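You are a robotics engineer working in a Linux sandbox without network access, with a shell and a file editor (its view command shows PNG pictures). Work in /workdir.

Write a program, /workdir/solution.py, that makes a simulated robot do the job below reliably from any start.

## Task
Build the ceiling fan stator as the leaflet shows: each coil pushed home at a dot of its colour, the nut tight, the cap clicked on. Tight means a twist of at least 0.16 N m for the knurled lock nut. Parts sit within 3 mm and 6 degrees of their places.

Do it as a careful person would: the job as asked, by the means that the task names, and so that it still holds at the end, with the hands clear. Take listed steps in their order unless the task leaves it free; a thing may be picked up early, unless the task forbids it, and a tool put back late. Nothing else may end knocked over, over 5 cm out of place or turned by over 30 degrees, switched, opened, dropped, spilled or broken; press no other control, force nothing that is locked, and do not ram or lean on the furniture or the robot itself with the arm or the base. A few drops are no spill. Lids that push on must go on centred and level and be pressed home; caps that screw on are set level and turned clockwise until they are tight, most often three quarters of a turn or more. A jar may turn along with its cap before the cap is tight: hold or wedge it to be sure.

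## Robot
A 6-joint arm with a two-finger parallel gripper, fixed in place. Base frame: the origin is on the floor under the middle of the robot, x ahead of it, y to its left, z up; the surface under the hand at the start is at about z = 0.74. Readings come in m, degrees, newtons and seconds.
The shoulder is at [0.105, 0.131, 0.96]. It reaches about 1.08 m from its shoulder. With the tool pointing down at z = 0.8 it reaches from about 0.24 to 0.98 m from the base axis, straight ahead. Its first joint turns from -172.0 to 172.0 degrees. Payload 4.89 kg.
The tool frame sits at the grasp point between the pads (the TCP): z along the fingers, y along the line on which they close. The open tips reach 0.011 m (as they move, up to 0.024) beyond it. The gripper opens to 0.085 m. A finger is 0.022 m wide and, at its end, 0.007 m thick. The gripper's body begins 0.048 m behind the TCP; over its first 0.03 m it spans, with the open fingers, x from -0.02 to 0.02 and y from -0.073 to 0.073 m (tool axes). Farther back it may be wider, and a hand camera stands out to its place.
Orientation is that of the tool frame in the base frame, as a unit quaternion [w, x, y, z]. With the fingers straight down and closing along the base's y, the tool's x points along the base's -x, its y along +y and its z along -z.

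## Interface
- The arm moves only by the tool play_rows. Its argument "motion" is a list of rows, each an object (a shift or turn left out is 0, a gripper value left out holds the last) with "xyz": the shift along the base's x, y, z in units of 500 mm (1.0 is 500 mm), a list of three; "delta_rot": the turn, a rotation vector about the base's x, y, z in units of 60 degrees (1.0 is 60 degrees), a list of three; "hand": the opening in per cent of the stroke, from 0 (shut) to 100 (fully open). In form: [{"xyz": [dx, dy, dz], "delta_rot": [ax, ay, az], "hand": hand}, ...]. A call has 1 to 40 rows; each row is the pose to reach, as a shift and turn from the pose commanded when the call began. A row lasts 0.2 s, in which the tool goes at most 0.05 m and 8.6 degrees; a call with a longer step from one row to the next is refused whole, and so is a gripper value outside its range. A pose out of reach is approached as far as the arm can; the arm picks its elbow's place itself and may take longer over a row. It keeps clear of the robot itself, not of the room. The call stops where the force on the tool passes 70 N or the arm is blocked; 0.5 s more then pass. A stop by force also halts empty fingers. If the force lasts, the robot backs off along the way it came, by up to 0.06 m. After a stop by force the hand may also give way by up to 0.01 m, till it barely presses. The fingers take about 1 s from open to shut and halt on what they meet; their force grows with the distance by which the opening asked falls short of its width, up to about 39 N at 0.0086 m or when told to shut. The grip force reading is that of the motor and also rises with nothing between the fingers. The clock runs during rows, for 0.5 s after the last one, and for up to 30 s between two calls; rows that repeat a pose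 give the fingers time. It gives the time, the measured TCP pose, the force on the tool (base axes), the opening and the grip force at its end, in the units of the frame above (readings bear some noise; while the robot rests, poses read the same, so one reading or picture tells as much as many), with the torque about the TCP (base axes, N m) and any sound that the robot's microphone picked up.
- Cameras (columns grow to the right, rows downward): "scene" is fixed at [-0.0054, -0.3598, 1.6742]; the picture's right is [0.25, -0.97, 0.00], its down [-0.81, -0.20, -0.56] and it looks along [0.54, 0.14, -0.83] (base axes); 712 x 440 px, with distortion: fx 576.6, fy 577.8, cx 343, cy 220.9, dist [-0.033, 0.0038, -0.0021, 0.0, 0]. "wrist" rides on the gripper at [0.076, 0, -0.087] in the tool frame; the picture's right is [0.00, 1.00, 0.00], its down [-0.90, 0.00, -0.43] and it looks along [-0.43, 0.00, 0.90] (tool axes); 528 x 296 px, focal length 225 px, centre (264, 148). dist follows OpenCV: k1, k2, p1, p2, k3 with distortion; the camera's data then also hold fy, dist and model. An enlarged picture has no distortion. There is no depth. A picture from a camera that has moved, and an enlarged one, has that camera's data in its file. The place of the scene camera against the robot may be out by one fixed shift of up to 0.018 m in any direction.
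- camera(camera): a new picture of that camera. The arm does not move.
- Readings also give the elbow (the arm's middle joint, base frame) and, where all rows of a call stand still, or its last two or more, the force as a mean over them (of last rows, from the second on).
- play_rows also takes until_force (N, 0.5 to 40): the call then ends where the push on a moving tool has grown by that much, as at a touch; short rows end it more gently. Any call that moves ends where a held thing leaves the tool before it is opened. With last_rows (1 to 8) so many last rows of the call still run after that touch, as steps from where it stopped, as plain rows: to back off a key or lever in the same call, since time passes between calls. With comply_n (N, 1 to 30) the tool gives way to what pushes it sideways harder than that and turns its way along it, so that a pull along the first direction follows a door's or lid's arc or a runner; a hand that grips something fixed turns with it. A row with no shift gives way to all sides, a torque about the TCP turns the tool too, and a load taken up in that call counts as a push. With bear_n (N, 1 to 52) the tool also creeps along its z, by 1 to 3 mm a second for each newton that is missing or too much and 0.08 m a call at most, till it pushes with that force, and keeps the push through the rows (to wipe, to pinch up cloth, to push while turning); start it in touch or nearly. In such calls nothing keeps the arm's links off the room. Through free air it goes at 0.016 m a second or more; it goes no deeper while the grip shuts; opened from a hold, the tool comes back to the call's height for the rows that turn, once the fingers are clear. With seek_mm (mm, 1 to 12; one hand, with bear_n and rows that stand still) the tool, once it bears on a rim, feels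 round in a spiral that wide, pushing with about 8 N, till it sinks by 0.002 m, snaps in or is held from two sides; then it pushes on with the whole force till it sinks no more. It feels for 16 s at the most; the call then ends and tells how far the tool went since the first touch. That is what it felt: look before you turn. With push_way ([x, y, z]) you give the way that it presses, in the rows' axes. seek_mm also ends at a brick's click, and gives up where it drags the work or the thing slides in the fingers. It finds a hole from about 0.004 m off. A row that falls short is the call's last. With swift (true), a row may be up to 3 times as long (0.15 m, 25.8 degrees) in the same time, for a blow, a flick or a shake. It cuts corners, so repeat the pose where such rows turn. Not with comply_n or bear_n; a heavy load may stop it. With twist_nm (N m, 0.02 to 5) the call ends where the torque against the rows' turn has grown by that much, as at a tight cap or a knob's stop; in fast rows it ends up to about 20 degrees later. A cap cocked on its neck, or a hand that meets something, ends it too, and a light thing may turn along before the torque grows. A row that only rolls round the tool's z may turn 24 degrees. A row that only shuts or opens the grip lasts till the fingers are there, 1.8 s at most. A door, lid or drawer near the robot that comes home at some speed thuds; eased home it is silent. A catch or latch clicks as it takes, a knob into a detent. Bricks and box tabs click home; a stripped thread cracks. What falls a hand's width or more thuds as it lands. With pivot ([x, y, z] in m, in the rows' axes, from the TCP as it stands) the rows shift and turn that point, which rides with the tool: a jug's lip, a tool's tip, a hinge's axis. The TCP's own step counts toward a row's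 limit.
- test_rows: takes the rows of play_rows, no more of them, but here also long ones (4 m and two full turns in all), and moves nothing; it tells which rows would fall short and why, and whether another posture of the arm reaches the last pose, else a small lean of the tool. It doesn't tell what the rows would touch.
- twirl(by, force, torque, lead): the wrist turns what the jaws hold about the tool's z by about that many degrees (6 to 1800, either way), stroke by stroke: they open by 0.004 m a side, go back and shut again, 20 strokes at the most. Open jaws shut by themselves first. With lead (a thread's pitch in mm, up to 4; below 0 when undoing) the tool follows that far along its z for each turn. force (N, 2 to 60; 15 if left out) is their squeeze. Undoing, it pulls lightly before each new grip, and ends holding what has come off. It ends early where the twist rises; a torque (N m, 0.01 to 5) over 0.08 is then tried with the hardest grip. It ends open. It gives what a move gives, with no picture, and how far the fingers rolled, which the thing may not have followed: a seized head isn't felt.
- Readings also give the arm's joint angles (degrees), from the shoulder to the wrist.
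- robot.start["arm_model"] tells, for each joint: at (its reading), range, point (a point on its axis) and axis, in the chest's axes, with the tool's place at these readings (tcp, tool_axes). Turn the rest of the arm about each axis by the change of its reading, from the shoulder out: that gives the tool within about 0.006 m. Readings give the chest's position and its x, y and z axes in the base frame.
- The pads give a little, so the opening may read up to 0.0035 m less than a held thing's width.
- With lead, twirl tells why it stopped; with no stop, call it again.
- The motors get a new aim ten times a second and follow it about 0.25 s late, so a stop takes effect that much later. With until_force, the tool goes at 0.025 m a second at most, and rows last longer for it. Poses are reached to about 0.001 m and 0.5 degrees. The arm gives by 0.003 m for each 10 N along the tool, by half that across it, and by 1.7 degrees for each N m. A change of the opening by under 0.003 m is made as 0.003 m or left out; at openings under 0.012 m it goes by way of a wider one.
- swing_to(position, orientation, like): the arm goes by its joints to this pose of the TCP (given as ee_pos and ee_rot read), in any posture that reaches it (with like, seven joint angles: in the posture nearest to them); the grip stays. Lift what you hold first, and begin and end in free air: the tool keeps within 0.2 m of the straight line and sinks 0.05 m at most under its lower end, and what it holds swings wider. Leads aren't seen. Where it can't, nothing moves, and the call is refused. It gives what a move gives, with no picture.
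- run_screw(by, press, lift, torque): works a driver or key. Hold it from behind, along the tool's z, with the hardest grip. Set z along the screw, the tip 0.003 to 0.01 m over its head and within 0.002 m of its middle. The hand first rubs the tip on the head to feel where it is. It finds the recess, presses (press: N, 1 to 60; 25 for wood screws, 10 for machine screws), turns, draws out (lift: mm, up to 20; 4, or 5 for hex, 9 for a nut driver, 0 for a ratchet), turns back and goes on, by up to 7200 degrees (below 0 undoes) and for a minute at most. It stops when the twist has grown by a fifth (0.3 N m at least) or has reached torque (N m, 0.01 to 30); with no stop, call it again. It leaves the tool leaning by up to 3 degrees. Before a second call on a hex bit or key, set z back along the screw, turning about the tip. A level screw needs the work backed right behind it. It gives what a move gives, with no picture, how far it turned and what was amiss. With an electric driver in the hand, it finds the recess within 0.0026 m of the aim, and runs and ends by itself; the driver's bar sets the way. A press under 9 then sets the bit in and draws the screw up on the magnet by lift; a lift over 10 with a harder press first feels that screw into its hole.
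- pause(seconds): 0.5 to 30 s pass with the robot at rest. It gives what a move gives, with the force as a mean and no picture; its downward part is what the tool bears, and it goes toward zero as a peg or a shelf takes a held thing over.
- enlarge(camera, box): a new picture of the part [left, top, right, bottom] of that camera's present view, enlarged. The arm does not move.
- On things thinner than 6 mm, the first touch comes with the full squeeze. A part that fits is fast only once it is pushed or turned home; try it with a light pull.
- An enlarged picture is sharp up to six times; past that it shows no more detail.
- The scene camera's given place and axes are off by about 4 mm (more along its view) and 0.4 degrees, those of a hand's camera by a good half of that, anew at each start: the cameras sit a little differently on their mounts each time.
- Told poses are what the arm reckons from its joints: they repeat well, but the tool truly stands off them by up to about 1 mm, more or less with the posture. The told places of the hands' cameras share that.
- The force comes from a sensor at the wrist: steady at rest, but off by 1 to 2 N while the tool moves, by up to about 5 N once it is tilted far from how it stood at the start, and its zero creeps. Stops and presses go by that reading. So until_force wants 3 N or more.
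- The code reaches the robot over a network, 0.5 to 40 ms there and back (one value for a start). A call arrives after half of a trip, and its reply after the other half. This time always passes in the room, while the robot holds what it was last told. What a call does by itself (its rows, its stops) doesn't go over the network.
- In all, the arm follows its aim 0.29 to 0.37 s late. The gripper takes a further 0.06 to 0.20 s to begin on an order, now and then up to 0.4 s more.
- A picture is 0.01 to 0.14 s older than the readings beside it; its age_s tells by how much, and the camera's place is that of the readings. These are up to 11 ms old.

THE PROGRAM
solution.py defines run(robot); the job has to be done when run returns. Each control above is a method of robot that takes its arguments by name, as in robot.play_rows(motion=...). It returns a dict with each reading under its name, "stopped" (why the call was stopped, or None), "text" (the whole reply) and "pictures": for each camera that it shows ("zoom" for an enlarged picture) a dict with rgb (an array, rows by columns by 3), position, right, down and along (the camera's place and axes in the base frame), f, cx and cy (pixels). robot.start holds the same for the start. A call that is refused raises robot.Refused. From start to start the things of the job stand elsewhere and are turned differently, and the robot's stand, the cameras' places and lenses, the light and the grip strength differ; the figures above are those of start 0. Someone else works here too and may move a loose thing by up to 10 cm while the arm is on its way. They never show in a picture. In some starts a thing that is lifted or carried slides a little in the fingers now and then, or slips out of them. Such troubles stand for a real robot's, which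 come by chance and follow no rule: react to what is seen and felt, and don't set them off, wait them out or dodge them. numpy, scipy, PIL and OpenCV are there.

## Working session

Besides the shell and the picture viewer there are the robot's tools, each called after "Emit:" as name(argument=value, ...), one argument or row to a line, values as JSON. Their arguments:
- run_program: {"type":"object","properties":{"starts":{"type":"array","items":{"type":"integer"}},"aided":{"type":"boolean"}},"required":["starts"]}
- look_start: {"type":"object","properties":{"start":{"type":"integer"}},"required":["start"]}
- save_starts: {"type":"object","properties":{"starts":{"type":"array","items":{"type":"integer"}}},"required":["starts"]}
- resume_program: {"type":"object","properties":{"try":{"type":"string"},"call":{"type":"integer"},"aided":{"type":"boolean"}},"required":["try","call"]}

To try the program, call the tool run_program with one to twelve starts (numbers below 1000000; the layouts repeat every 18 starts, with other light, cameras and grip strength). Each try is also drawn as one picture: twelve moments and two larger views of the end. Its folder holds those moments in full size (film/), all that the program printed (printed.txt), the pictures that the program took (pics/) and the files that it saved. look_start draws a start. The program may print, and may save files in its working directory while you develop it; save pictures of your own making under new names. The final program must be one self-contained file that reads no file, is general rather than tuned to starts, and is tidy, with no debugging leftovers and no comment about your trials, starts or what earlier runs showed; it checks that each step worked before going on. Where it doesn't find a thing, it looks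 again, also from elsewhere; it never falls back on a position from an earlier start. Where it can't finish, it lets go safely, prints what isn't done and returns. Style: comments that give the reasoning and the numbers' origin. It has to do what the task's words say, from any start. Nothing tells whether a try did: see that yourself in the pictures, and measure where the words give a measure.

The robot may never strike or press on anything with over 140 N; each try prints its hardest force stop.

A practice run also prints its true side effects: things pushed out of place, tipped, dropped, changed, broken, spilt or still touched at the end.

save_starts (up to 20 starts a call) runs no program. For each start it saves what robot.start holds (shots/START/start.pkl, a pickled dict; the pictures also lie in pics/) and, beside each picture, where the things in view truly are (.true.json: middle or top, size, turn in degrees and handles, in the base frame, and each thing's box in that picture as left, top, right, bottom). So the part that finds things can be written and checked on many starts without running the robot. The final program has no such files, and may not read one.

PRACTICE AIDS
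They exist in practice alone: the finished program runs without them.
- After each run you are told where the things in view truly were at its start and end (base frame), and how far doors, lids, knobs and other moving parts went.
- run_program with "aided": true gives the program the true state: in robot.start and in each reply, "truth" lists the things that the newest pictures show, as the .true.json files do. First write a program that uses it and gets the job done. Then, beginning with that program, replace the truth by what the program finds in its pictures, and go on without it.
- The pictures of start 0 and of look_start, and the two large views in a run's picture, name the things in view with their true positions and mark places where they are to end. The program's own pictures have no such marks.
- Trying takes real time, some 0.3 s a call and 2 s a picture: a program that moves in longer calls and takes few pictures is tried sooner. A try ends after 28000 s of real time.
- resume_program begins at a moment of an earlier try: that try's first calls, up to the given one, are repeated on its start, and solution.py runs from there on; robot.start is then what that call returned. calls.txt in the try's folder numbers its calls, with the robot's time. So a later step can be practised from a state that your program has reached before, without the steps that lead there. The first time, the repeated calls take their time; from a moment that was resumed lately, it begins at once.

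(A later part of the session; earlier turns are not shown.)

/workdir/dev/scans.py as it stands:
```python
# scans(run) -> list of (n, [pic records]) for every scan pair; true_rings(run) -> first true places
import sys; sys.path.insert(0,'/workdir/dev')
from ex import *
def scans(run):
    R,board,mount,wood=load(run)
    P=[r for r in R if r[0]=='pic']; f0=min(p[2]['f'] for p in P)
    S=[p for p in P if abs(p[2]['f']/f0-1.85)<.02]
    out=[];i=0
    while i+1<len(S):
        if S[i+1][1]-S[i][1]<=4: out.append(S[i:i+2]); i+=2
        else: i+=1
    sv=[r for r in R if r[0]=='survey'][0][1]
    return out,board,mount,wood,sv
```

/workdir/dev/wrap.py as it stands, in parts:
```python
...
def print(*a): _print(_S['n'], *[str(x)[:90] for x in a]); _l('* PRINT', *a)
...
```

```bash
cd /workdir; cat src/60_plan.py
```

```text
# ---------------------------------------------------------------- keeping clear of things
SHAFT_HEIGHT = 0.069   # over the core
ROOMY = 0.005          # a gap that the errors of arm and pictures do not use up


def thin_out(points, cell):
    """One point per cube of this size, and the number of points that each stands for."""
    cubes = np.floor(points / cell).astype(np.int64) @ (1, 1 << 16, 1 << 32)
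    _, index, counts = np.unique(cubes, return_index=True, return_counts=True)
    return points[index], counts


def fixed_points(board):
    """Points on the board's upper edge, on its pegs, and on the stator with its coils and shaft."""
    edge = board.grid(0.002)
    edge = np.vstack([edge[0], edge[-1], edge[:, 0], edge[:, -1]] * 3)   # thrice, so as not to pass for strays
    disc = level_grid(board.core, STATOR_RADIUS, 0.004)
    disc[..., 2] += COIL_RISE * (board.from_shaft(disc) > 0.045)
    shaft = [board.core + level(h) * 0.008 + UP * z for h in range(0, 360, 45)
             for z in np.arange(0, SHAFT_HEIGHT + 0.006, 0.004)]
    pegs = [peg + level(h) * 0.007 + UP * z for peg in board.pegs for h in range(0, 360, 30) for z in (-0.004, 0.002)]
    return np.vstack([edge, disc[board.from_shaft(disc) < STATOR_RADIUS], shaft, pegs])


def leaflet_points(board, cloud):
    """The leaflet leans back by 30 degrees behind the board and is 0.26 m high, but the scans show
    only its foot. It is continued from there, also sideways, where the wall stands behind it."""
    slope, behind = np.tan(np.radians(30)), board.low[1] - 0.02
    u, v, z = board.frame.to_local(cloud).T
    seen = (v < behind) & (z > 0.02)
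    u, feet = np.r_[u[seen], 0.0], np.r_[(v + slope * z)[seen], behind]
    points = []
    for place in np.arange(board.low[0] - 0.25, board.high[0] + 0.25, 0.01):
        foot = np.median(feet[np.argsort(np.abs(u - place))[:200]])
        points += [(place, foot - slope * height, height) for height in np.arange(0.05, 0.265, 0.01)]
    return board.frame.to_world(np.array(points))


def hand_boxes(opening):
    """Lower and upper corners of boxes in the tool frame that hold the hand's half with y > 0.
    All but the first two have 4 mm to spare, as their sizes are less sure."""
    y, tip = opening / 2, tip_reach(opening)
    boxes = np.array([
        [-0.011, y, tip - 0.019, 0.011, y + 0.008, tip],             # end of the finger
        [-0.0135, y, tip - 0.038, 0.0135, y + 0.018, tip - 0.019],   # its root
        [-0.024, 0, tip - 0.055, 0.024, y + 0.037, tip - 0.038],     # links
        [-0.024, 0, -0.078, 0.024, 0.074, tip - 0.055],              # body
        [-0.044, 0, -0.110, 0.044, 0.074, -0.074],
        [-0.049, 0, -0.230, 0.049, 0.049, -0.110],                   # flange and force sensor
        [0.040, 0, -0.125, 0.100, 0.021, -0.066]])                   # camera
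    return boxes[:, :3], boxes[:, 3:]


class Obstacles:
    """Points on everything that the hand must not touch, and the ground under them."""

    def __init__(self, points, board, kinematics):
        self.points, self.board, self.kinematics = points.astype(np.float32), board, kinematics
        self.tree = cKDTree(points)

    def gap(self, pose, opening, load=None):
        """The room round hand, wrist and `load` (a Grasp) at this pose; -1 if it is out of reach."""
        if not self.kinematics.reaches(pose):
            return -1.0
        low, high = hand_boxes(opening)
        if load:
            half = np.abs(load.in_hand.R) @ load.kind.half
            low, high = np.vstack([low, load.in_hand.p - half]), np.vstack([high, load.in_hand.p + half])
        local = pose.to_local(self.points)
        local[:, 1] = np.abs(local[:, 1])
        local = local[((local > low.min(0) - 0.012) & (local < high.max(0) + 0.012)).all(1), None]
        gaps = np.r_[np.maximum(low - local, local - high).max(-1).min(-1), [0.012] * 3]
        # The ground's height is known to a millimetre, so less room will do there.
        picks = np.array(list(product((0, 1), repeat=3)), bool)[:, None]
        corners = np.where(picks, high, low).reshape(-1, 3)
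        corners = pose.to_world(np.vstack([corners, corners * (1, -1, 1)]))
        over_ground = (corners[:, 2] - self.board.ground(corners)).min() + 0.003
        # Wrist housings and forearm are balls of 70 mm.
        joints = self.kinematics.solve(pose)[1]
        balls = np.vstack([joints[:3], joints[2] + np.outer((0.2, 0.4), joints[3] - joints[2])])
        round_arm = min(self.tree.query(balls, k=[3])[0].min(), balls[:, 2].min() - self.board.top) - 0.07
        # The two nearest points may be strays of the stereo matcher.
        return float(min(np.partition(gaps, 2)[2], over_ground, round_arm))

    def approach_gap(self, pose, opening, least):
        """The same for the way in along the fingers, and for the way down to that. The search ends
        at the first gap under `least`."""
        back, gap = [backed_off(pose, share * APPROACH) for share in (0, 0.5, 1)], np.inf
        for station in back + [back[-1].shifted(UP * 0.05)]:
            gap = min(gap, self.gap(station, opening))
            if gap < least:
                break
        return gap


# ---------------------------------------------------------------- choosing a grasp
APPROACH = 0.035
STAND_TILTS = (-58, 35)   # beyond these tilts the hand's body or its camera comes down to the board
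SIDES = [level(heading) for heading in (0, 90, 180, 270)]
# How far the finger tips pass a part's middle. They stay 2 mm or more over its foot, and over the
# cup's rim when they bring the spacer.
TIPS_PAST = {CUP: 0.0015, SPACER: 0.001, BEARING: 0.003, WASHER: 0.003, NUT: 0.0035, CAP: 0.005,
             **{kind: 0.006 for kind in COILS.values()}}
# Where no square grasp has room or is in reach, the pads may close askew and turn the part as they do.
ASKEW_WAYS = [unit(level(heading) + UP * rise) for heading in range(0, 360, 15) for rise in (0, -0.3, 0.3)]
ASKEW_COST = 5
# From a corner of the board to the middle of a washer on it: more than the hole's radius of 8.4 mm, or the washer
# tips over, and less than the 11 mm that the pads reach in from there.
ON_CORNER = 0.0095


def backed_off(pose, by):
    return pose.shifted(-pose.R[:, 2] * by)


class Pinch:
    """What pads that close along y do to a part: they meet it at the width `extent` and turn it by
    `skew` degrees till it is square to them, at `pose` and with `width`."""

    def __init__(self, part, y):
        kind = part.kind
        R = frame_on(part.pose.R[:, 2], y + 1e-6) if kind.is_round else part.pose.R
        nearest = np.abs(y @ R).argmax()
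        axis = R[:, nearest] * np.sign(y @ R[:, nearest])
        self.part, self.y, self.skew = part, y, angle_between(y, axis)
        self.width, self.extent = 2 * kind.half[nearest], 2 * kind.depth_below(frame_on(y).T @ R)
        self.pose = Pose(part.pose.p, Rotation.align_vectors([y], [axis])[0].as_matrix() @ R)


class Grasp:
    """A way to take a part. Only a part that is taken squarely from above while it stands upright
    is `final`, fit to be mounted; any other is set down on the board first. The washer is too
    thin for that, but its wide hole passes the shaft even if it is held a little aslant."""

    def __init__(self, pinch, R, past, spare, aside=0.0, shut_to=0.0):
        self.pinch, self.kind, self.width = pinch, pinch.part.kind, pinch.width
        self.opening, self.shut_to = min(OPEN, pinch.extent + 2 * spare), shut_to
        self.pose = Pose(pinch.pose.p + R @ (aside, 0, past - tip_reach(self.width)), R)
        self.in_hand, self.slid = self.pose.inverse() * pinch.pose, 0.0
        # The openings that the held part may give: the pads yield by up to 3.5 mm, and a coil taken
        # over its corners may turn either way, to 22 or 28 mm.
        self.narrowest, self.widest = self.width - 0.0035 - 0.006 * (pinch.skew > 30), pinch.extent + 0.0015
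        along_hole = not self.kind.is_round and abs(self.in_hand.R[1, 0]) > 0.5
        self.final = pinch.part.upright and pinch.skew < 1 and R[2, 2] < -0.9999 and past > 0 and not along_hole
        self.final |= self.kind is WASHER and abs(self.in_hand.R[2, 2]) > 0.975

    def tilt_to_lay(self, ups):
        """The least tilt of the hand that makes one of these directions of the part point up, if any."""
        ups = [self.in_hand.R @ up for up in ups]
        tilts = [np.degrees(np.arctan2(-up[0], -up[2])) for up in ups if abs(up[1]) < 0.15]
        return min((t for t in tilts if STAND_TILTS[0] <= t <= STAND_TILTS[1]), key=abs, default=None)

    def set_down_plan(self):
        """(grasps still needed after this one, tilt of the hand) for setting the part down: upright
        if that can be done, else on a side to be stood up from there, else as it lay."""
        for grasps, ups in ((1, self.kind.tops), (2, SIDES)):
            tilt = self.tilt_to_lay(ups)
            if tilt is not None:
                return grasps, tilt
        return 3, np.clip(np.degrees(np.arcsin(-self.pose.R[2, 0])), *STAND_TILTS)


def square_ways(part):
    """The ways in which the pads can close flat on a part."""
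    R = part.pose.R
    if part.kind.is_round:
        return [frame_on(R[:, 2], UP + (1e-6, 0, 0)) @ level(heading) for heading in range(0, 360, 15)]
    return [*R.T, *-R.T]


def grasp_options(part, ways_to_close):
    """(cost, Grasp) pairs. The cost counts 4 for each step still to come, and a little for awkwardness."""
    depths = range(3 if TIPS_PAST[part.kind] >= 0.005 else 1)
    for pinch in (Pinch(part, y) for y in ways_to_close if abs(y[2]) < 0.7):
        y, down = pinch.y, frame_on(pinch.y, -UP)[:, 0]
        for tilt in (0, 10, -10, 20, -20, 28, -30, 33, -38, -45, -51, -56):
            z = turn(y, -tilt) @ down
            R = np.column_stack([np.cross(y, z), y, z])
            # A shallow grip and a narrow opening are for tight spots, such as beside the board's edge.
            for shallow, tight in product(depths, (0, 1)):
                grasp = Grasp(pinch, R, TIPS_PAST[part.kind] - 0.004 * shallow, 0.003 if tight else 0.006)
                # A washer that has been set down flat takes several more steps to pick up.
                steps = 0 if grasp.final else grasp.set_down_plan()[0] + 2 * (part.kind is WASHER)
                awkward = abs(tilt) / 30 + 3 * abs(y[2]) + 1.5 * (shallow + tight) + pinch.skew / 10
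                yield 4 * steps + awkward + ASKEW_COST * (pinch.skew > 1), grasp


def plan_grasp(part, obstacles, failed=(), askew=True):
    """The (cost, Grasp) that is cheapest once lack of room is counted in; None if there is none.
    Grasps like those at the poses `failed` are shunned."""
    best = None
    for ways_to_close in (square_ways(part), ASKEW_WAYS if askew else []):
        for cost, grasp in sorted(grasp_options(part, ways_to_close), key=first):
            if best and cost >= best[0]:
                break
            gap = obstacles.approach_gap(grasp.pose, grasp.opening, -0.008)
            if gap < -0.008:
                continue
            cost += 0.5 * (1000 * max(0.0, ROOMY - gap)) ** 2 + abs(obstacles.kinematics.roll_of(grasp.pose)) / 200
            cost += 10 * sum(np.linalg.norm(pose.p - grasp.pose.p) < 0.02
                             and abs(pose.R[:, 1] @ grasp.pose.R[:, 1]) > 0.95
                             and angle_between(pose.R[:, 2], grasp.pose.R[:, 2]) < 15 for pose in failed)
            if best is None or cost < best[0]:
                best = (cost, grasp)
        if best and best[0] < ASKEW_COST + 8:
            break
    return best


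def plan_set_down(grasp, obstacles, near):
    """The tool pose that sets the held part on a free spot of the board from which the next grasp
    is easy, or None."""
    board, (grasps, tilt) = obstacles.board, grasp.set_down_plan()
    spots = board.grid(0.015, inset=0.015 + grasp.kind.half[0]).reshape(-1, 3)
    on_board = obstacles.points[obstacles.points[:, 2] > board.top + 0.003]
    room = cKDTree(on_board[:, :2]).query(spots[:, :2], k=[3])[0][:, 0] - grasp.kind.half[0]
    merit = np.minimum(room, 0.05) - 0.04 * np.linalg.norm((spots - near)[:, :2], axis=1)
    enough = 1.0 + 5.5 * (grasps - 1)   # the cost of a plain next grasp
    best, tried = None, 0
    for spot in spots[np.argsort(-merit)[:180:3]]:
        for swing in (0, 30, -30, 60, -60, 90, -90, 120, -120, 150, -150):
            R = tool_down(heading_of(-spot) + swing, tilt)
            lying = Pose(spot + UP * grasp.kind.depth_below(R @ grasp.in_hand.R), R @ grasp.in_hand.R)
            pose = Pose(lying.p - R @ grasp.in_hand.p, R)
            # The hand comes down by feel, so a finger may touch the board a little before the part.
            early = UP * (0.011 if grasp.kind is WASHER else 0.005)
            if obstacles.approach_gap(pose.shifted(early), grasp.width + 0.012, ROOMY) < ROOMY:
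                continue
            flat = min(laid_flat(grasp.kind, lying.R), key=lambda F: np.linalg.norm(turn_between(F, lying.R)))
            then = plan_grasp(Part(grasp.kind, Pose(lying.p, flat), 1.0, True), obstacles, askew=False)
            if then and (best is None or then[0] < best[0]):
                best = (then[0], pose)
            tried += 1
            if best and (best[0] < enough or tried >= 30):
                return best[1]


def plan_corner_grasp(washer, obstacles):
    """A washer that lies flat on the board is too thin for the fingers' rounded tips. On the board's free
    front corner they can reach down beside it. Returns that Grasp and the washer's way there, or None."""
    board, start = obstacles.board, washer.pose.p
    if abs(washer.pose.R[2, 2]) < 0.96 or abs(start[2] - board.top) > 0.005 or board.inside_by(start) < 0:
        return None
    out = board.frame.R @ unit([-1, 1, 0])
    goal = board.frame.to_world([board.low[0], board.high[1], WASHER.half[2]]) - out * ON_CORNER
    R = tool_down(heading_of(out))
    # Fingers that shut all the way would shove the board if they missed the washer.
    grasp = Grasp(Pinch(Part(WASHER, Pose(goal, R), 1.0, True), R[:, 1]), R, 0.005, 0.006, ON_CORNER, shut_to=0.019)
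    heights = obstacles.points[:, 2] - board.top
    things = cKDTree(obstacles.points[(heights > 0.004) & (heights < 0.08), :2])

    def effort(way):
        """Its length, and much more for passing anything closer than the 20 mm that washer and tips need."""
        return len(way) + 2000 * np.maximum(0.02 - things.query(way[:, :2], k=[3])[0], 0).sum()

    def leg(a, b):
        return np.linspace(a, b, 2 + int(np.linalg.norm(b - a) / 0.004))

    stops = board.grid(0.03, inset=0.02).reshape(-1, 3) + UP * WASHER.half[2]
    return grasp, min([leg(start, goal)] + [np.r_[leg(start, stop), leg(stop, goal)] for stop in stops], key=effort)


def round_the_stator(start, end, core, radius):
    """Corners of the level way from start to end that keeps this far from the shaft."""
    a, b = (start - core)[:2], (end - core)[:2]
    sweep = (heading_of(b) - heading_of(a) + 180) % 360 - 180
    normal = np.array([b[1] - a[1], a[0] - b[0]])
    corners = []
    for share in np.linspace(0, 1, 2 + int(abs(sweep) / 12))[1:-1]:
        out = level(heading_of(a) + share * sweep)
        straight = (normal @ a) / (normal @ out[:2])
        corners.append(np.r_[core[:2], start[2] + share * (end[2] - start[2])] + out * max(radius, straight))
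    return corners
```

```bash
cd /workdir; cat src/70_bench.py src/90_run.py
```

```text
# ---------------------------------------------------------------- what lies on the bench
COIL_HOME = 0.0585      # from the shaft to the middle of a coil that lies against the hub
TOOTH_DROP = 0.0066     # from the core's top to the middle of a tooth
BYPASS = STATOR_RADIUS + 0.05   # from the shaft to a hand that passes the coils at their own height
MAYBE, SURE = 0.12, 0.3   # qualities of a fit: worth a close look; taken for a true part


class Bench:
    """Keeps track of the loose parts and the obstacles, and moves the hand between them."""

    def __init__(self, arm, eyes, board, phase):
        self.arm, self.eyes, self.board, self.phase = arm, eyes, board, phase
        self.cloud = np.zeros((0, 3))
        self.parts = []
        self.surveys = 0
        self.misses = []   # places where a part was not found or could not be taken

    def obstacles(self, without=None):
        """Known parts count with their true shape, everything else as stereo shows it."""
        cloud, shapes = self.cloud, [fixed_points(self.board), leaflet_points(self.board, self.cloud)]
        for part in self.parts:
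            if part.quality >= SURE:
                cloud = self.apart_from(part, cloud)
                if part is not without:
                    shapes.append(part.pose.to_world(part.kind.samples[3.5][:, :3]))
        return Obstacles(np.vstack([cloud, *shapes]), self.board, self.arm.kinematics)

    def apart_from(self, part, cloud):
        """Stereo fattens outlines by up to 10 mm. Beside the board, such points may also belong to
        the things that a part has rolled against, so fewer are dropped there."""
        margin = np.where(self.board.inside_by(cloud) > -0.005, 0.011, 0.005)
        return cloud[part.kind.outside_by(part.pose, cloud) > margin]

    def take_away(self, part):
        self.cloud = self.apart_from(part, self.cloud)
        self.parts.remove(part)

    def tooth(self, number, radius=COIL_HOME):
        """The pose of a coil on this tooth, its middle that far from the shaft."""
        heading = self.phase + 30 * number
        return Pose(self.board.core + level(heading) * radius - UP * TOOTH_DROP, turn(UP, heading))

    def travel(self, goal, grip=None, load=None):
        """Up, across and down to `goal`. A load goes low and round the stator, so that it neither
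        falls far nor onto the work if it slips."""
        arm, obstacles, core = self.arm, self.obstacles(), self.board.core
        opening = load.width if load else OPEN
        best = None
        heights = (0.012, 0.03, 0.055, 0.125) if load else (0.11, 0.18)   # of the TCP over the core
        for height, turning in product(heights, ((0, 1), (0.5, 1), (0, 0.5))):
            start, end = (pose.shifted(UP * max(0.0, core[2] + height - pose.p[2])) for pose in (arm.aim, goal))
            via = round_the_stator(start.p, end.p, core, BYPASS) if load else ()
            poses = arm.line(start, end, 0.03 if load else 0.048, via, turning)
            gap = min(obstacles.gap(pose, opening, load) for pose in poses)
            if best is None or gap > best[0] + 0.002:
                best = (gap, start, poses)
            if gap > 0.009:
                break
        _, start, poses = best
        if start.p[2] > arm.aim.p[2] + 0.001:
            arm.go(start, step=0.03)
        arm.follow(poses, grip)
        if poses[-1].p[2] > goal.p[2] + 0.0001:
            arm.go(goal, step=0.03)

    def look(self, target, distance, headings, stations):
        """Views of `target` from stations (shift sideways, zoom) in a row; the first two make a
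        stereo pair. Far targets need a tilted hand. Returns None if no stance will do."""
        obstacles = self.obstacles()
        headings = sorted(headings, key=lambda heading: level(heading) @ target)[:2]
        for tilt, heading, farther in product(range(0, 50, 5), headings, (0, 0.05)):
            middle = stance(target, distance + farther, heading, tilt)
            inward = middle.R[:, 1] * (np.sign(middle.R[:, 1] @ (self.board.core - target)) or 1)
            poses = [middle.shifted(inward * shift) for shift, _ in stations]
            if all(obstacles.gap(pose, OPEN) > 0.01 for pose in poses):
                break
        else:
            return None
        views = []
        for pose, (_, zoom) in zip(poses, stations):
            self.travel(pose, grip=OPEN)
            views.append(self.eyes.view(target, zoom, self.board, self.parts))
        self.note_obstacles(*sorted(views[:2], key=lambda view: view.pose.p @ middle.R[:, 1]), distance + farther)
        return views

    def note_obstacles(self, left, right, distance):
        points, colours = stereo_cloud(left, right, 0.45 * distance, 1.5 * distance)
        # The millimetre by which the arm errs between the pictures puts all depths off by 2 per cent.
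        # That shows in the ground's height.
        over = points[:, 2] - self.board.ground(points)
        error = np.median(np.r_[over[np.abs(over) < 0.05 * distance], np.zeros(100)])
        points += (points - left.pose.p) * error / (left.pose.p[2] - self.board.top)
        # Bare wood has too little pattern to be matched; the board is known anyway.
        tint = colour_features(colours * (BOARD_RGB / left.wood)) - colour_features(BOARD_RGB)
        bare = (np.abs(tint) < (0.03, 0.03, 0.35)).all(-1)
        bare &= self.board.inside_by(left.on_level(left.project(points), self.board.top)) > -0.002
        points = points[~bare & (points[:, 2] > self.board.ground(points) + 0.02 * distance)]
        points, counts = thin_out(points, 0.003)
        # What these pictures show replaces what was known, except for tall things: they may be thin
        # enough to be missed.
        old = self.cloud
        stale = left.shows(old, 5) & right.shows(old, 5) & (old[:, 2] < self.board.top + 0.05)
        self.cloud = thin_out(np.vstack([points[counts >= 4], old[~stale]]), 0.003)[0]

    def is_loose(self, part):
        """Tells a loose part from one that is mounted, from the stator's own colours, and from the
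        top of some tall thing beside the board."""
        place, board = part.pose.p, self.board
        if board.from_shaft(place) < 0.012 or board.inside_by(place) < -0.16:
            return False
        if board.inside_by(place) < 0 and place[2] - part.kind.depth_below(part.pose.R) > board.top + 0.015:
            return False
        return part.kind.is_round or all(np.linalg.norm(place - self.tooth(n).p) > 0.016 for n in range(12))

    def note_part(self, part, kinds):
        """Add a part to the list, unless one of these kinds at its place explains the pictures better."""
        rivals = [other for other in self.parts if other.kind in kinds and other.overlaps(part)]
        if part.quality > MAYBE and self.is_loose(part) and all(o.quality < part.quality for o in rivals):
            self.parts = [other for other in self.parts if other not in rivals] + [part]

    def scan(self, target, kinds, skew=20):
        """Note the parts of these kinds within some 0.18 m of `target` along the board, 0.12 m across.
        The pair is taken askew to the board, since stereo misses edges that run along its base."""
        views = self.look(target, 0.35, self.phase + skew + np.array([90, -90]), ((-0.03, 1.85), (0.03, 1.85)))
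        for kind in kinds if views else ():
            for guess in find_blobs(kind, views, self.board, target, 0.26)[:12]:
                if self.board.inside_by(guess) > -0.16 and all(view.shows(guess, 10) for view in views):
                    self.note_part(fit_part(kind, views, guess, self.board, False), kinds)

    def survey(self, kinds):
        """Scan the board and its surroundings, each time from other places than the last."""
        board, again = self.board, self.surveys % 2
        self.surveys += 1
        (u0, v0), (u1, v1) = board.low + (0.04, 0.06), board.high - (0.02, 0.03)
        along = np.linspace(u0 - 0.06 * again, u1 + 0.04 * again, 3 + again)
        across = np.linspace(v0 - 0.02 * again, v1 + 0.03 * again, 2 + again)
        for i, u in enumerate(along):
            for v in across[::1 if i % 2 else -1]:
                self.scan(board.frame.to_world([u, v, 0.01]), kinds, -20 if again else 20)

    def misses_at(self, part):
        return sum(np.linalg.norm(place - part.pose.p) < 0.015 for place in self.misses)

    def examine(self, guess):
        """Look closely at a part from the list, just before it is taken, since it may have been
        moved. The third view, from well aside, tells its tilt. Returns the part as it is, or None."""
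        kind, target = guess.kind, guess.pose.p
        swing = (45, 20, 70)[self.misses_at(guess) % 3]   # after a miss it looks from elsewhere
        views = self.look(target, 0.26, self.phase + np.arange(swing, 360, 90), ((-0.025, 2), (0.025, 2), (0.14, 3)))
        self.parts.remove(guess)
        places = []
        if views:
            places = [np.r_[target[:2], self.board.support(target)]]
            places += [blob for blob in find_blobs(kind, views[:2], self.board, target, 0.05)
                       if 0.008 < np.linalg.norm((blob - target)[:2]) < 0.035]
        for place in places:
            part = fit_part(kind, views, place, self.board, True)
            if part.quality > SURE and self.is_loose(part):
                self.parts = [other for other in self.parts if not other.overlaps(part)] + [part]
                return part
        self.misses.append(target)
        if guess.quality > SURE:
            self.scan(target, [kind], -20)
        return None

    def locate(self, kind):
        """A loose part of this kind, freshly seen: an easy one first, to make room for the others."""
        def effort(part):
            awkward = not part.upright or self.board.inside_by(part.pose.p) < 0
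            ease = 0.5 * awkward + self.board.from_shaft(part.pose.p)
            return 0.4 * self.misses_at(part) + (2 - part.quality if part.quality < SURE or kind.is_round else ease)

        for search in range(3):
            if search:
                self.survey([kind])
            for _ in range(5):
                known = [part for part in self.parts if part.kind is kind]
                part = known and self.examine(min(known, key=effort))
                if part:
                    return part
        return None


def run(robot):
    builder = Builder(robot)
    steps = builder.steps()
    try:
        while steps:
            builder.persist(*steps[0][1:])
            steps.pop(0)
        print("The stator is built.")
    except Exception as reason:   # whatever it is, the hand must not be left holding something
        print(f"Gave up: {reason}. Not done: " + ", ".join(step[0] for step in steps))
    builder.clear_off()
```

```bash
cd /workdir; sed -n 1,230p src/80_build.py
```

```text
# ---------------------------------------------------------------- the assembly
# Heights over the core. A part's seat is where its underside ends: the spacer stands on the cup's
# 3 mm floor, and the cap's bore takes the shaft's last 13 mm.
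SEATS = {CUP: 0.0, SPACER: 0.003, BEARING: 0.023, WASHER: 0.034, NUT: 0.036, CAP: 0.056}
THREAD_TOP = 0.055
# The height at which the finger tips meet a seated part, and an opening at which they pass the 15 mm
# shaft and still land on it.
PRESSED_AT = {CUP: (0.003, 0.021), SPACER: (0.023, 0.019), BEARING: (0.034, 0.024), WASHER: (0.036, 0.021),
              NUT: (0.0485, 0.024), CAP: (0.0742, 0.0)}
SEATED = 0.001          # a touch tells heights to about half of this
TIGHT = 0.24            # N m: the 0.16 asked for, and room for the sensor's drift
# Sideways and upward shifts for a coil that misses its tooth; the tooth's tip takes it in from 1.2 mm.
COIL_SEARCH = 0.0014 * np.array([(0, 0), (0, 1), (0, -1), (1, 0), (-1, 0), (1, 1), (-1, -1), (1, -1), (-1, 1),
                                 (0, 2), (0, -2)])


class Builder:
    """Takes the parts from the bench and mounts them."""

    def __init__(self, robot):
        self.robot = robot
        self.arm = Arm(robot)
        self.eyes = Eyes(robot, self.arm)
        self.bench = self.core = None
        self.grasp = None        # of the part in the hand
        self.first_sight = None  # that part's pose in the hand, as seen right after gripping
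        self.on_shaft = None     # the kind of part that has last been let go, or has fallen, onto the shaft
        self.shaken = False      # something has fallen near the coils since they were pushed home
        self.clicked = False     # the last press was answered by a snap
        self.failed_grasps = deque(maxlen=4)   # after four others, a grasp gets a second chance
        self.coil_shift = np.zeros(2)

    def get_bearings(self):
        self.core, phase = measure_stator(self.arm, self.eyes, *spot_stator(self.robot, self.arm, self.eyes))
        self.bench = Bench(self.arm, self.eyes, Board(self.core, phase), phase)
        measure_wood(self.arm, self.eyes, self.bench.board)
        self.bench.survey(KINDS)

    def renew_bearings(self):
        """The board lies loose on the table and may have been shifted."""
        bench = self.bench
        self.core, bench.phase = measure_stator(self.arm, self.eyes, self.core, bench.phase, self.core[2])
        bench.board = Board(self.core, bench.phase)
        self.coil_shift = np.zeros(2)

    # ------------------------------------------------------------ taking and setting down
    def see_load(self):
        """How much lower than expected the held part shows between the fingers."""
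        kind, tool = self.grasp.kind, self.arm.pose
        pose = tool * self.grasp.in_hand
        view = self.eyes.view(pose.p, 3.0, self.bench.board, [Part(kind, pose, 1.0, False)])
        drops = np.arange(-0.005, 0.018, 0.0002)
        evidence = match(kind, [view], pose.p - drops[:, None] * UP, np.tile(pose.R, (len(drops), 1, 1)), 1.0)[0]
        return drops[evidence.sum(1).argmax()]

    def pick(self, part, grasp):
        arm = self.arm
        above = backed_off(grasp.pose, APPROACH)
        self.bench.travel(above, grip=grasp.opening)
        # A touch in the last 3 mm is the ground, as round a washer that lies flat.
        if arm.feel(grasp.pose, 5, step=0.005) and np.linalg.norm(arm.pose.p - grasp.pose.p) > 0.003:
            self.failed_grasps.append(grasp.pose)
            arm.go(above)
            raise Trouble("a finger met something on its way down")
        if not grasp.narrowest < arm.set_grip(grasp.shut_to) < grasp.widest:
            self.failed_grasps.append(grasp.pose)
            self.bench.misses.append(part.pose.p)
            arm.set_grip(max(grasp.opening, arm.opening + 0.004))
            arm.go(above)
            raise Trouble("the fingers did not close on the " + part.kind.name)
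        self.bench.take_away(part)
        grasp.in_hand = grasp.in_hand.shifted((0, 0, arm.aim.to_local(grasp.pose.p)[2]))
        grasp.width = max(grasp.width, arm.opening)
        self.grasp, arm.load_width = grasp, grasp.narrowest - 0.001
        if grasp.final and not grasp.kind.is_round:
            self.first_sight = self.see_load()
        self.lift(part)

    def lift(self, part):
        """Straight up if there is room, so that a part that slips falls back where it lay. The table ends
        close to the board, so a part from beside it or from its edge first goes inward, and low."""
        arm, grasp, board, obstacles = self.arm, self.grasp, self.bench.board, self.bench.obstacles()
        start, inward = arm.aim, board.drawn_in(part.pose.p, 0.03) - part.pose.p
        to_board = board.top - (part.pose.p[2] - part.kind.depth_below(part.pose.R))
        lows = [start.shifted(UP * (max(to_board, 0.0) + by)) for by in (0.007, 0.014) if np.linalg.norm(inward) > 0.01]
        ways = [[low] * 2 + arm.line(low, low.shifted(inward), 0.012) for low in lows]
        ways += [arm.line(start, end, 0.012) for end in (start.shifted(UP * APPROACH), backed_off(start, APPROACH))]
        room = [min(obstacles.gap(pose, grasp.width, grasp) for pose in way) for way in ways]
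        arm.follow(next(way for way, gap in zip(ways, room) if gap >= min(max(room), ROOMY) - 0.001))

    def allow_for_slide(self):
        """A coil may slide down in the fingers on its way. Comparing with the picture taken when they
        closed cancels the fit's bias; what is under 1.5 mm is noise, and the tooth takes it in."""
        slide = self.see_load() - self.first_sight
        if slide > 0.0015:
            self.grasp.in_hand = self.grasp.in_hand.shifted((0, 0, slide))
            self.grasp.slid += slide
        if self.grasp.slid > 0.005:   # the pads now hold it above its middle, and it would tilt at the tooth
            raise Trouble("the coil has slid too far in the fingers")

    def set_down(self):
        """Put the held part on a free spot of the board, or else back where it lay."""
        arm, bench, grasp = self.arm, self.bench, self.grasp
        pose = plan_set_down(grasp, bench.obstacles(), arm.aim.p)
        if pose is None:
            pose = grasp.pose
            self.failed_grasps.append(pose)
        bench.travel(pose.shifted(UP * 0.02), load=grasp)
        arm.feel(pose.shifted(-UP * 0.003), 3.5, step=0.002)
        placed = Part(grasp.kind, arm.pose * grasp.in_hand, 1.0, True)
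        self.let_go(0.012)
        bench.parts.append(placed)
        arm.go(backed_off(arm.aim, APPROACH), step=0.02)

    def let_go(self, by):
        self.arm.set_grip(self.grasp.width + by)
        self.grasp = None

    def drag(self, washer, way, obstacles):
        """Draw a flat washer along under the shut finger tips; aimed 1.3 mm too deep, they press with 4 N."""
        arm, tips = self.arm, UP * (WASHER.half[2] + tip_reach(0))
        R = max((tool_down(heading) for heading in range(0, 360, 30)),
                key=lambda R: min(obstacles.gap(Pose(point + tips + UP * ROOMY, R), 0) for point in way))
        self.bench.travel(Pose(way[0] + tips + UP * 0.02, R), grip=0)
        arm.feel(Pose(way[0] + tips - UP * 0.003, R), 4, creep=0.006)
        pressing = arm.aim.shifted(-UP * 0.0013)
        arm.play([pressing] + [pressing.shifted((point - way[0]) * (1, 1, 0)) for point in way], until_force=15)
        arm.go(arm.aim.shifted(UP * 0.02), step=0.005)
        washer.pose = washer.pose.shifted(way[-1] - way[0])

    def get_at(self, kind):
        """A loose part of this kind and the way to take it."""
        for _ in range(25):
            part = self.bench.locate(kind)
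            if part is None:
                raise Stuck("no loose " + kind.name + " is to be seen")
            obstacles = self.bench.obstacles(without=part)
            at_corner = kind is WASHER and plan_corner_grasp(part, obstacles)
            if not at_corner:
                break
            grasp, way = at_corner
            if np.linalg.norm((way[-1] - way[0])[:2]) < 0.0015:
                return part, grasp
            # The washer lags by up to a fifth of the way, so it is looked at again after 40 mm.
            self.drag(part, way[:11], obstacles)
        plan = plan_grasp(part, obstacles, self.failed_grasps)
        if plan is None:
            self.bench.misses.append(part.pose.p)
            raise Trouble("the hand cannot get at the " + kind.name)
        return part, plan[1]

    def fetch(self, kind):
        """Take a part of this kind upright from above, standing it up first if need be."""
        for _ in range(5):
            self.pick(*self.get_at(kind))
            if self.grasp.final:
                return
            self.set_down()
        raise Trouble("the " + kind.name + " will not stand")

    def free_hand(self):
        """Set down what is held and rise; if a part has dropped, look where it has gone."""
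        arm = self.arm
        if self.grasp and arm.load_width:
            self.set_down()
        dropped, where = self.grasp, arm.pose.p
        if dropped:
            self.let_go(0.0)   # the emptied fingers may have shut on the shaft or on a tooth
        arm.go(arm.aim.shifted(UP * max(0.0, TABLE_Z + CORE_HEIGHT + 0.12 - where[2])), step=0.02)
        if dropped:
            bench, kind = self.bench, dropped.kind
            bench.scan(np.r_[where[:2], bench.board.top + 0.01], [kind])
            seen = any(part.kind is kind and part.quality > SURE and bench.board.inside_by(part.pose.p) > 0
                       for part in bench.parts)
            if bench.board.from_shaft(where) < 0.015 and not seen:
                self.on_shaft = kind
            self.shaken |= bench.board.from_shaft(where) < STATOR_RADIUS + kind.half[0]

    # ------------------------------------------------------------ coils
    def at_tooth(self, number):
        """Tool orientation at a tooth: the camera outside, unless the last joint cannot get there."""
        tooth = self.bench.tooth(number, 0.08)
        R = tool_down(heading_of(tooth.R[:, 0]))
        return R if abs(self.arm.kinematics.roll_of(Pose(tooth.p, R))) < ROLL_LIMIT - 3 else turn(UP, 180) @ R

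    def mount_coil(self, number):
        """Slide a coil two thirds onto its tooth; any farther, the fingers would jam between its
        neighbours. Then push it home."""
        arm, bench, R = self.arm, self.bench, self.at_tooth(number)
        self.fetch(COILS[DOT_COLOURS[number]])

        def holding_at(radius, shift):
            place = bench.tooth(number, radius).p + R[:, 1] * shift[0] + UP * shift[1]
            return Pose(place - R @ self.grasp.in_hand.p, R)

        bench.travel(holding_at(0.11, self.coil_shift), load=self.grasp)
        for attempt, shift in enumerate(self.coil_shift + COIL_SEARCH):
            if attempt < 2:
                self.allow_for_slide()
            arm.go(holding_at(0.0885, shift), step=0.02)
            # The hole's chamfer takes up to 8 N to pull the arm into line.
            if not arm.feel(holding_at(0.081, shift), 9, step=0.001):
                arm.feel(holding_at(0.0715, shift), 9, step=0.002)
            if bench.board.from_shaft(arm.pose.to_world(self.grasp.in_hand.p)) < 0.0735:
                break
            arm.go(holding_at(0.0885, shift), step=0.01)
        else:
            arm.go(holding_at(0.11, shift), step=0.01)
            raise Misfit("the coil does not go onto its tooth")
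        self.coil_shift = (self.coil_shift + shift) / 2
        self.let_go(0.004)
        # Leaving upward, the fingers cannot drag a neighbour off its seat.
        arm.go(arm.aim.shifted(UP * 0.026), step=0.013)
        if not self.push_home(number):
            raise Trouble("the coil did not stay on its tooth")

    def push_home(self, number):
        """Push on the coil's outer flange with the fingers astride the tooth, which is 12 mm wide.
        The coil slides freely, and the whole board would from about 25 N on, so the push is gentle.
        Returns whether there was a coil."""
        arm, bench, R = self.arm, self.bench, self.at_tooth(number)

        def pushing_at(radius):
            # Half the coil and half a finger lie between the coil's middle and the TCP.
            return Pose(bench.tooth(number, radius + 0.022).p + R[:, 1] * self.coil_shift[0] + UP * 0.018, R)

        ready, over = pushing_at(0.078), pushing_at(0.078).shifted(UP * 0.026)
        if np.linalg.norm(arm.aim.p - over.p) > 0.08 or np.linalg.norm(turn_between(arm.aim.R, R)) > 45:
            bench.travel(over, grip=0.016)
        arm.follow(arm.line(arm.aim, over, 0.02) + arm.line(over, ready, 0.013), grip=0.016)
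```

```bash
cd /workdir; sed -n 231,430p src/80_build.py
```

```text
        for force in (4, 8, 12):
            met = arm.feel(pushing_at(COIL_HOME - 0.004), force, creep=0.006)
            short = bench.board.from_shaft(arm.pose.p) - 0.022 - COIL_HOME
            if short < 0.0015:
                break
            arm.go(arm.aim.shifted(ready.p - pushing_at(0.074).p), step=0.004)
        arm.follow(arm.line(arm.aim, ready, 0.01) + arm.line(ready, over, 0.013))
        if short >= 0.0015:
            raise Stuck(f"a coil stays {1000 * short:.1f} mm off its seat")
        return met

    def reseat_coils(self):
        """Nothing but friction holds a coil, and mounting its neighbours may have shifted it."""
        for number in range(12):
            if not self.push_home(number):
                self.mount_coil(number)
        self.shaken = False

    def recheck_coils(self):
        if self.shaken:
            self.reseat_coils()

    # ------------------------------------------------------------ parts on the shaft
    def on_axis(self, height):
        """The tool over the shaft with its TCP this far over the core, the last joint mid-range."""
        return self.arm.kinematics.with_roll(self.core + UP * height, -UP, 0.0)

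    def thread_on(self, kind, force):
        """Bring a part over the shaft, lower it till it is on its seat or meets `force`, and let go.
        If it lands on the shaft's top or on the thread's shoulder, it feels its way in."""
        arm, bench = self.arm, self.bench
        if self.on_shaft is kind:
            return
        self.fetch(kind)
        foot = self.grasp.in_hand.p + (0, 0, kind.half[2])

        def holding_at(height):
            axis = self.on_axis(height)
            return axis.shifted(-axis.R @ foot)

        def height():
            return arm.pose.to_world(foot)[2] - self.core[2]

        over = holding_at(SHAFT_HEIGHT + 0.014)   # clear of the shaft even if the part slides down in the fingers
        beside = over.shifted(unit((arm.aim.p - self.core) * (1, 1, 0)) * BYPASS)
        bench.travel(beside.shifted(-UP * 0.06), load=self.grasp)
        arm.follow(arm.line(arm.aim, beside, 0.03) + arm.line(beside, over, 0.04))
        rim = (THREAD_TOP if kind is not CAP else SHAFT_HEIGHT - 0.004) - 0.003
        for _ in range(3):
            # The aim lies deeper by what the arm gives, a millimetre for 3 N.
            if not arm.feel(holding_at(SEATS[kind] - force / 3000), force) or height() < rim:
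                break
            arm.go(holding_at(height() + 0.001), step=0.002)
            arm.bear(force, 1.0, seek_mm=3)
            if height() < rim:
                arm.feel(arm.aim.shifted(UP * (SEATS[kind] - height() - 0.002)), 5)
                break
            if kind is BEARING and height() < THREAD_TOP + 0.001:
                break   # its press fit begins here
        else:
            arm.go(over, step=0.01)
            arm.go(beside, step=0.03)
            raise Misfit("the " + kind.name + " does not go onto the shaft")
        self.on_shaft = kind
        self.let_go(0.006)

    def touch(self, kind, force=0):
        """Lower the finger tips onto the part on the shaft, press with `force`, and rise again.
        Returns how far over its seat they met it."""
        arm, (top, opening) = self.arm, PRESSED_AT[kind]
        tips = tip_reach(opening)
        clear = self.on_axis(SHAFT_HEIGHT + 0.03 + tips)
        if self.bench.board.from_shaft(arm.aim.p) > 0.005:
            self.bench.travel(clear)
        if np.linalg.norm(arm.aim.p - clear.p) > 0.001:
            arm.go(clear, step=0.02)
        arm.set_grip(opening)
        arm.feel(self.on_axis(top + tips - 0.003), 4, step=0.004)
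        over = arm.pose.p[2] - tips - self.core[2] - top
        missing = over < -min(0.002, kind.half[2])
        if force and not missing:
            arm.bear(force, 4.0)
            self.clicked = arm.heard("snap")
        # Tips that have slid down beside the part must not lift it. Inside the cup, opening would.
        if kind is not CUP:
            arm.set_grip(arm.opening + 0.008)
        arm.go(clear, step=0.02)
        if missing:
            self.on_shaft = None
            raise Trouble("the " + kind.name + " is not on the shaft")
        return over

    def press_home(self, kind, forces):
        """Press with one force after the other till the part has clicked or is on its seat, and return
        how far it stays over that. The fingers splay under load, so a light touch does the measuring."""
        for force in forces:
            self.touch(kind, force)
            over = 0.0 if self.clicked else self.touch(kind)
            if over < SEATED:
                break
        return over

    def mount_ring(self, kind):
        """Cup, spacer, bearing or washer. Only the bearing is a press fit, and it may take more than
        the 23 N at which a part slides in the fingers, so the tips finish the job. The spacer's
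        wall is too thin to press on; the bearing pushes it home."""
        self.thread_on(kind, 18 if kind is BEARING else 8)
        if kind is SPACER:
            self.touch(kind)
            return
        over = self.press_home(kind, (30, 36, 45, 52) if kind is BEARING else (10, 25, 45))
        if over > 2 * SEATED:
            raise Stuck(f"the {kind.name} stays {1000 * over:.1f} mm off its seat")

    def holds_twist(self):
        """Grip the nut and turn it a little; tight, it answers with the full twist."""
        arm = self.arm
        arm.go(self.on_axis(SEATS[NUT] + 0.003 + tip_reach(2 * NUT.half[0])), grip=0.046, step=0.01)
        idle = arm.reading["wrist_torque"][2]
        arm.set_grip(0)
        for _ in range(12):
            arm.play([Pose(arm.aim.p, turn(-UP, 1.0) @ arm.aim.R)] * 2)
            twist = arm.reading["wrist_torque"][2] - idle
            if twist > TIGHT - 0.03:
                break
        arm.set_grip(0.046)
        return twist > TIGHT - 0.03

    def mount_nut(self):
        arm = self.arm
        self.thread_on(NUT, 6)
        over = self.touch(NUT)
        arm.go(arm.aim, grip=0.046)
        arm.go(self.on_axis(SEATS[NUT] + over + 0.003 + tip_reach(2 * NUT.half[0])), step=0.01)
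        # The nut has 7 mm of thread to run down, which takes some six turns.
        for _ in range(5):
            reply = arm.take(self.robot.twirl(by=1200, force=15, torque=TIGHT, lead=1.5))
            arm.grip = arm.opening
            if reply["stopped"]:
                arm.go(self.on_axis(SHAFT_HEIGHT + 0.035), step=0.02)
                if self.holds_twist():
                    break
        else:
            raise Stuck("the nut does not get tight")
        over = self.touch(NUT)
        if over > 2 * SEATED:
            raise Stuck(f"the nut is tight {1000 * over:.1f} mm off its seat")

    def mount_cap(self):
        """The cap comes to rest 1.4 mm over its seat and snaps on from there."""
        self.thread_on(CAP, 8)
        if self.press_home(CAP, (30, 45, 52)) >= SEATED:
            raise Stuck("the cap did not click")

    # ------------------------------------------------------------ the whole job
    def steps(self):
        """The leaflet's steps as (name, method, arguments...)."""
        steps = [("finding the stator", self.get_bearings)]
        for colour in ("red", "yellow", "blue"):
            teeth = [number for number in range(12) if DOT_COLOURS[number] == colour]
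            steps += [(f"{colour} coil on tooth {number + 1}", self.mount_coil, number) for number in teeth]
        steps.append(("pushing all coils home", self.reseat_coils))
        steps += [(kind.name, self.mount_ring, kind) for kind in (CUP, SPACER, BEARING, WASHER)]
        return steps + [("nut", self.mount_nut), ("cap", self.mount_cap), ("last check", self.recheck_coils)]

    def persist(self, step, *args):
        """Run a step, starting it afresh after each trouble."""
        trouble = None
        for _ in range(14):
            try:
                if trouble:
                    self.free_hand()
                if isinstance(trouble, Misfit):
                    self.renew_bearings()
                return step(*args)
            except (Trouble, self.robot.Refused) as error:
                trouble = error
                print("Trying again:", trouble)
        raise Stuck(trouble)

    def clear_off(self):
        """Leave the hand empty, open and well above the work."""
        for _ in range(3):
            try:
                self.free_hand()
                self.arm.go(self.arm.aim.shifted(UP * 0.08), grip=OPEN)
                return
            except (Trouble, self.robot.Refused) as error:
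                print("While clearing off:", error)
```

View /workdir/runs/032_start116/film.png

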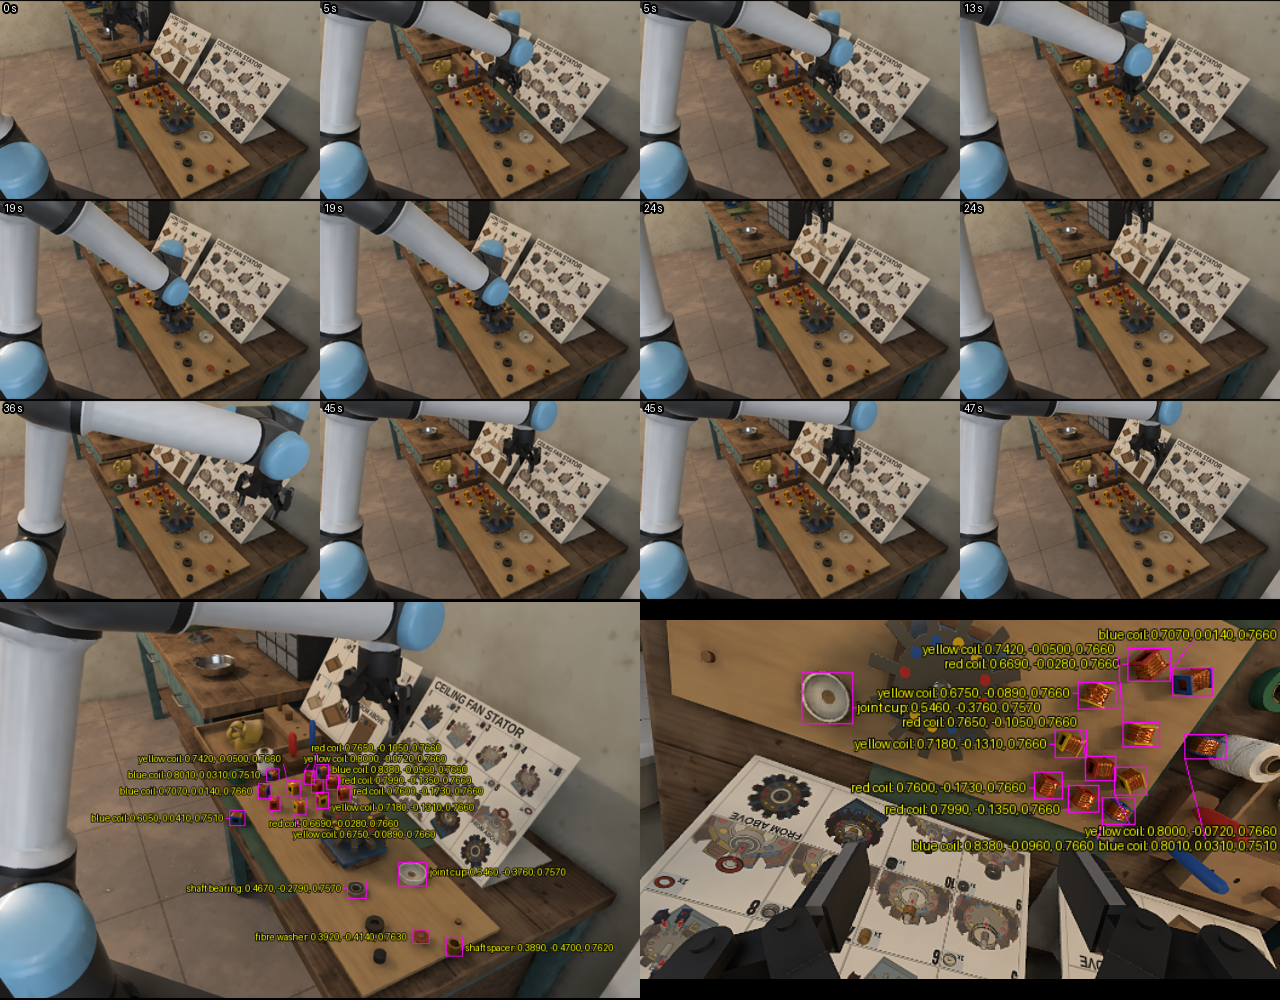

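```bash
cd /workdir; ls runs/032_start116/pics; cat runs/032_start116/pics/*028*.json | head -50; cat dev/cam.py; cat dev/t_scan.py; cat dev/rec.py; python3 -c "import cv2; print(cv2.__version__)"; free -g
```

```text
000_scene.json
000_scene.png
000_wrist.json
000_wrist.png
002_zoom.json
002_zoom.png
005_zoom.json
005_zoom.png
007_zoom.json
007_zoom.png
009_zoom.json
009_zoom.png
020_wrist.json
020_wrist.png
022_zoom.json
022_zoom.png
024_zoom.json
024_zoom.png
027_zoom.json
027_zoom.png
029_zoom.json
029_zoom.png
032_zoom.json
032_zoom.png
034_zoom.json
034_zoom.png
import json, cv2, numpy as np
def load(f):
    d=json.load(open(f[:-4]+'.json')); d={k:(np.array(v) if isinstance(v,list) else v) for k,v in d.items()}
    d['cx']-=0.5; d['cy']-=0.5; d['rgb']=cv2.imread(f)[...,::-1].copy(); return d
def ray(p,u,v):
    return p['along']+p['right']*(u-p['cx'])/p['f']+p['down']*(v-p['cy'])/p['f']
def onz(p,u,v,z):
    r=ray(p,u,v); return p['position']+r*(z-p['position'][2])/r[2]
def tri(obs):
    A=np.zeros((3,3)); b=np.zeros(3)
    for p,u,v in obs:
        r=ray(p,u,v); r/=np.linalg.norm(r); M=np.eye(3)-np.outer(r,r); A+=M; b+=M@p['position']
    return np.linalg.solve(A,b)
def proj(p,X):
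    d=np.asarray(X)-p['position']; z=d@p['along']
    return np.stack([p['cx']+p['f']*(d@p['right'])/z,p['cy']+p['f']*(d@p['down'])/z],-1)
# quality of the true rings in the first survey of each recorded run
import sys; sys.path.insert(0,'/workdir/dev')
from scans import *
import os, multiprocessing as mp
cv2.setNumThreads(1)
KS=[KN[k] for k in sys.argv[1].split(',')]
def truths(run):
    import re
    R,board,mount,wood=load(run); out={}
    for r in R:
        if r[0]=='pic':
            for t in r[3]:
                n=NAME.get(t['name'],t['name'])
                if n in KN and KN[n].is_round and n not in out: out[n]=(np.array(t['centre']),t['tilt'])
        if r[0]=='survey': break
    # what truth does not list: from the first good examine
    for r in R:
        if r[0]=='examine' and KN[r[2]].is_round and r[2] not in out and r[4] is not None: out[r[2]]=(r[4][0],-1)
    return out
def one(run):
    try: S,board,mount,wood,sv=scans(run)
    except Exception: return run,None
    T=truths(run); res={}
    for pair in S:
        if pair[0][1]>sv: break
        V=None
        for kind in KS:
            if kind.name not in T: continue
            at,tilt=T[kind.name]
            if not all(Picture(p[2],mount).shows(at,20) for p in pair): continue
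            V=V or [View(p[2],mount,board,wood,[]) for p in pair]
            bl=find_blobs(kind,V,board,np.r_[at[:2],board.top],.26)[:12]
            d=np.linalg.norm((bl-at)[:,:2],axis=1) if len(bl) else np.array([9])
            ok=d.min()<.016
            pt=fit_part(kind,V,bl[d.argmin()] if ok else np.r_[at[:2],board.support(at)],board,False)
            res.setdefault(kind.name,[]).append((round(pt.quality,2) if ok else -round(pt.quality,2)-1,tilt,pair[0][1]))
    return run,res
if __name__=='__main__':
    runs=sorted(p.split('/')[-2] for p in glob.glob('/workdir/runs/*/rec.pkl'))
    if len(sys.argv)>2: runs=[r for r in runs if any(a in r for a in sys.argv[2].split(','))]
    with mp.Pool(2) as P: out=P.map(one,runs,1)
    for kind in KS:
        L=sorted((max(res[kind.name]),run) for run,res in out if res and kind.name in res)
        print(kind.name,len(L),'median %.2f'%np.median([l[0][0] for l in L]),[(r[1:].replace('_start','_'),q[0],q[1]) for q,r in L[:9]])
import sys; sys.path.insert(0,'/workdir/dev')
import pickle, glob
from sol import *; from data import *
KN={k.name:k for k in KINDS}
def load(run):
    R=pickle.load(open(glob.glob(f'/workdir/runs/{run}/rec.pkl')[0],'rb'))
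    sv=[r for r in R if r[0]=='survey']
    if not sv: return R,None,None,None
    _,_,cloud,core,phase,mount,hd,low,high,wood=sv[0]
    return R,Board(core,phase),mount,wood
def outline(im,view,kind,pose,col,k=1,off=(0,0)):
    h=kind.half
    if kind.is_round:
        a=np.linspace(0,2*np.pi,40); L=[np.c_[h[0]*np.cos(a),h[0]*np.sin(a),np.full(40,z)] for z in (h[2],-h[2])]
    else: L=[np.array([[x,-1,-1],[x,1,-1],[x,1,1],[x,-1,1],[x,-1,-1]])*h for x in (1,-1)]
    for l in L:
        q=(view.project(pose.to_world(l))-off+.5)*k-.5
        cv2.polylines(im,[np.rint(q*16).astype(np.int32)],False,col,1,cv2.LINE_AA,4)
    return im
def loads(run):
    R,board,mount,wood=load(run); out=[]
    for i,r in enumerate(R):
        if r[0]=='load':
            pic=[x for x in R[:i] if x[0]=='pic'][-1]
            out.append((r[1],KN[r[2]],Pose(*r[3]),Pose(*r[4]),Pose(*r[5]),View(pic[2],mount,board,wood,[Part(KN[r[2]],Pose(*r[3])*Pose(*r[4]),1,True)]),pic[3]))
    return out
4.12.0
               total        used        free      shared  buff/cache   available
Mem:               3           0           3           0           0           3
Swap:              0           0           0cat: 'runs/032_start116/pics/*028*.json': No such file or directory
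```

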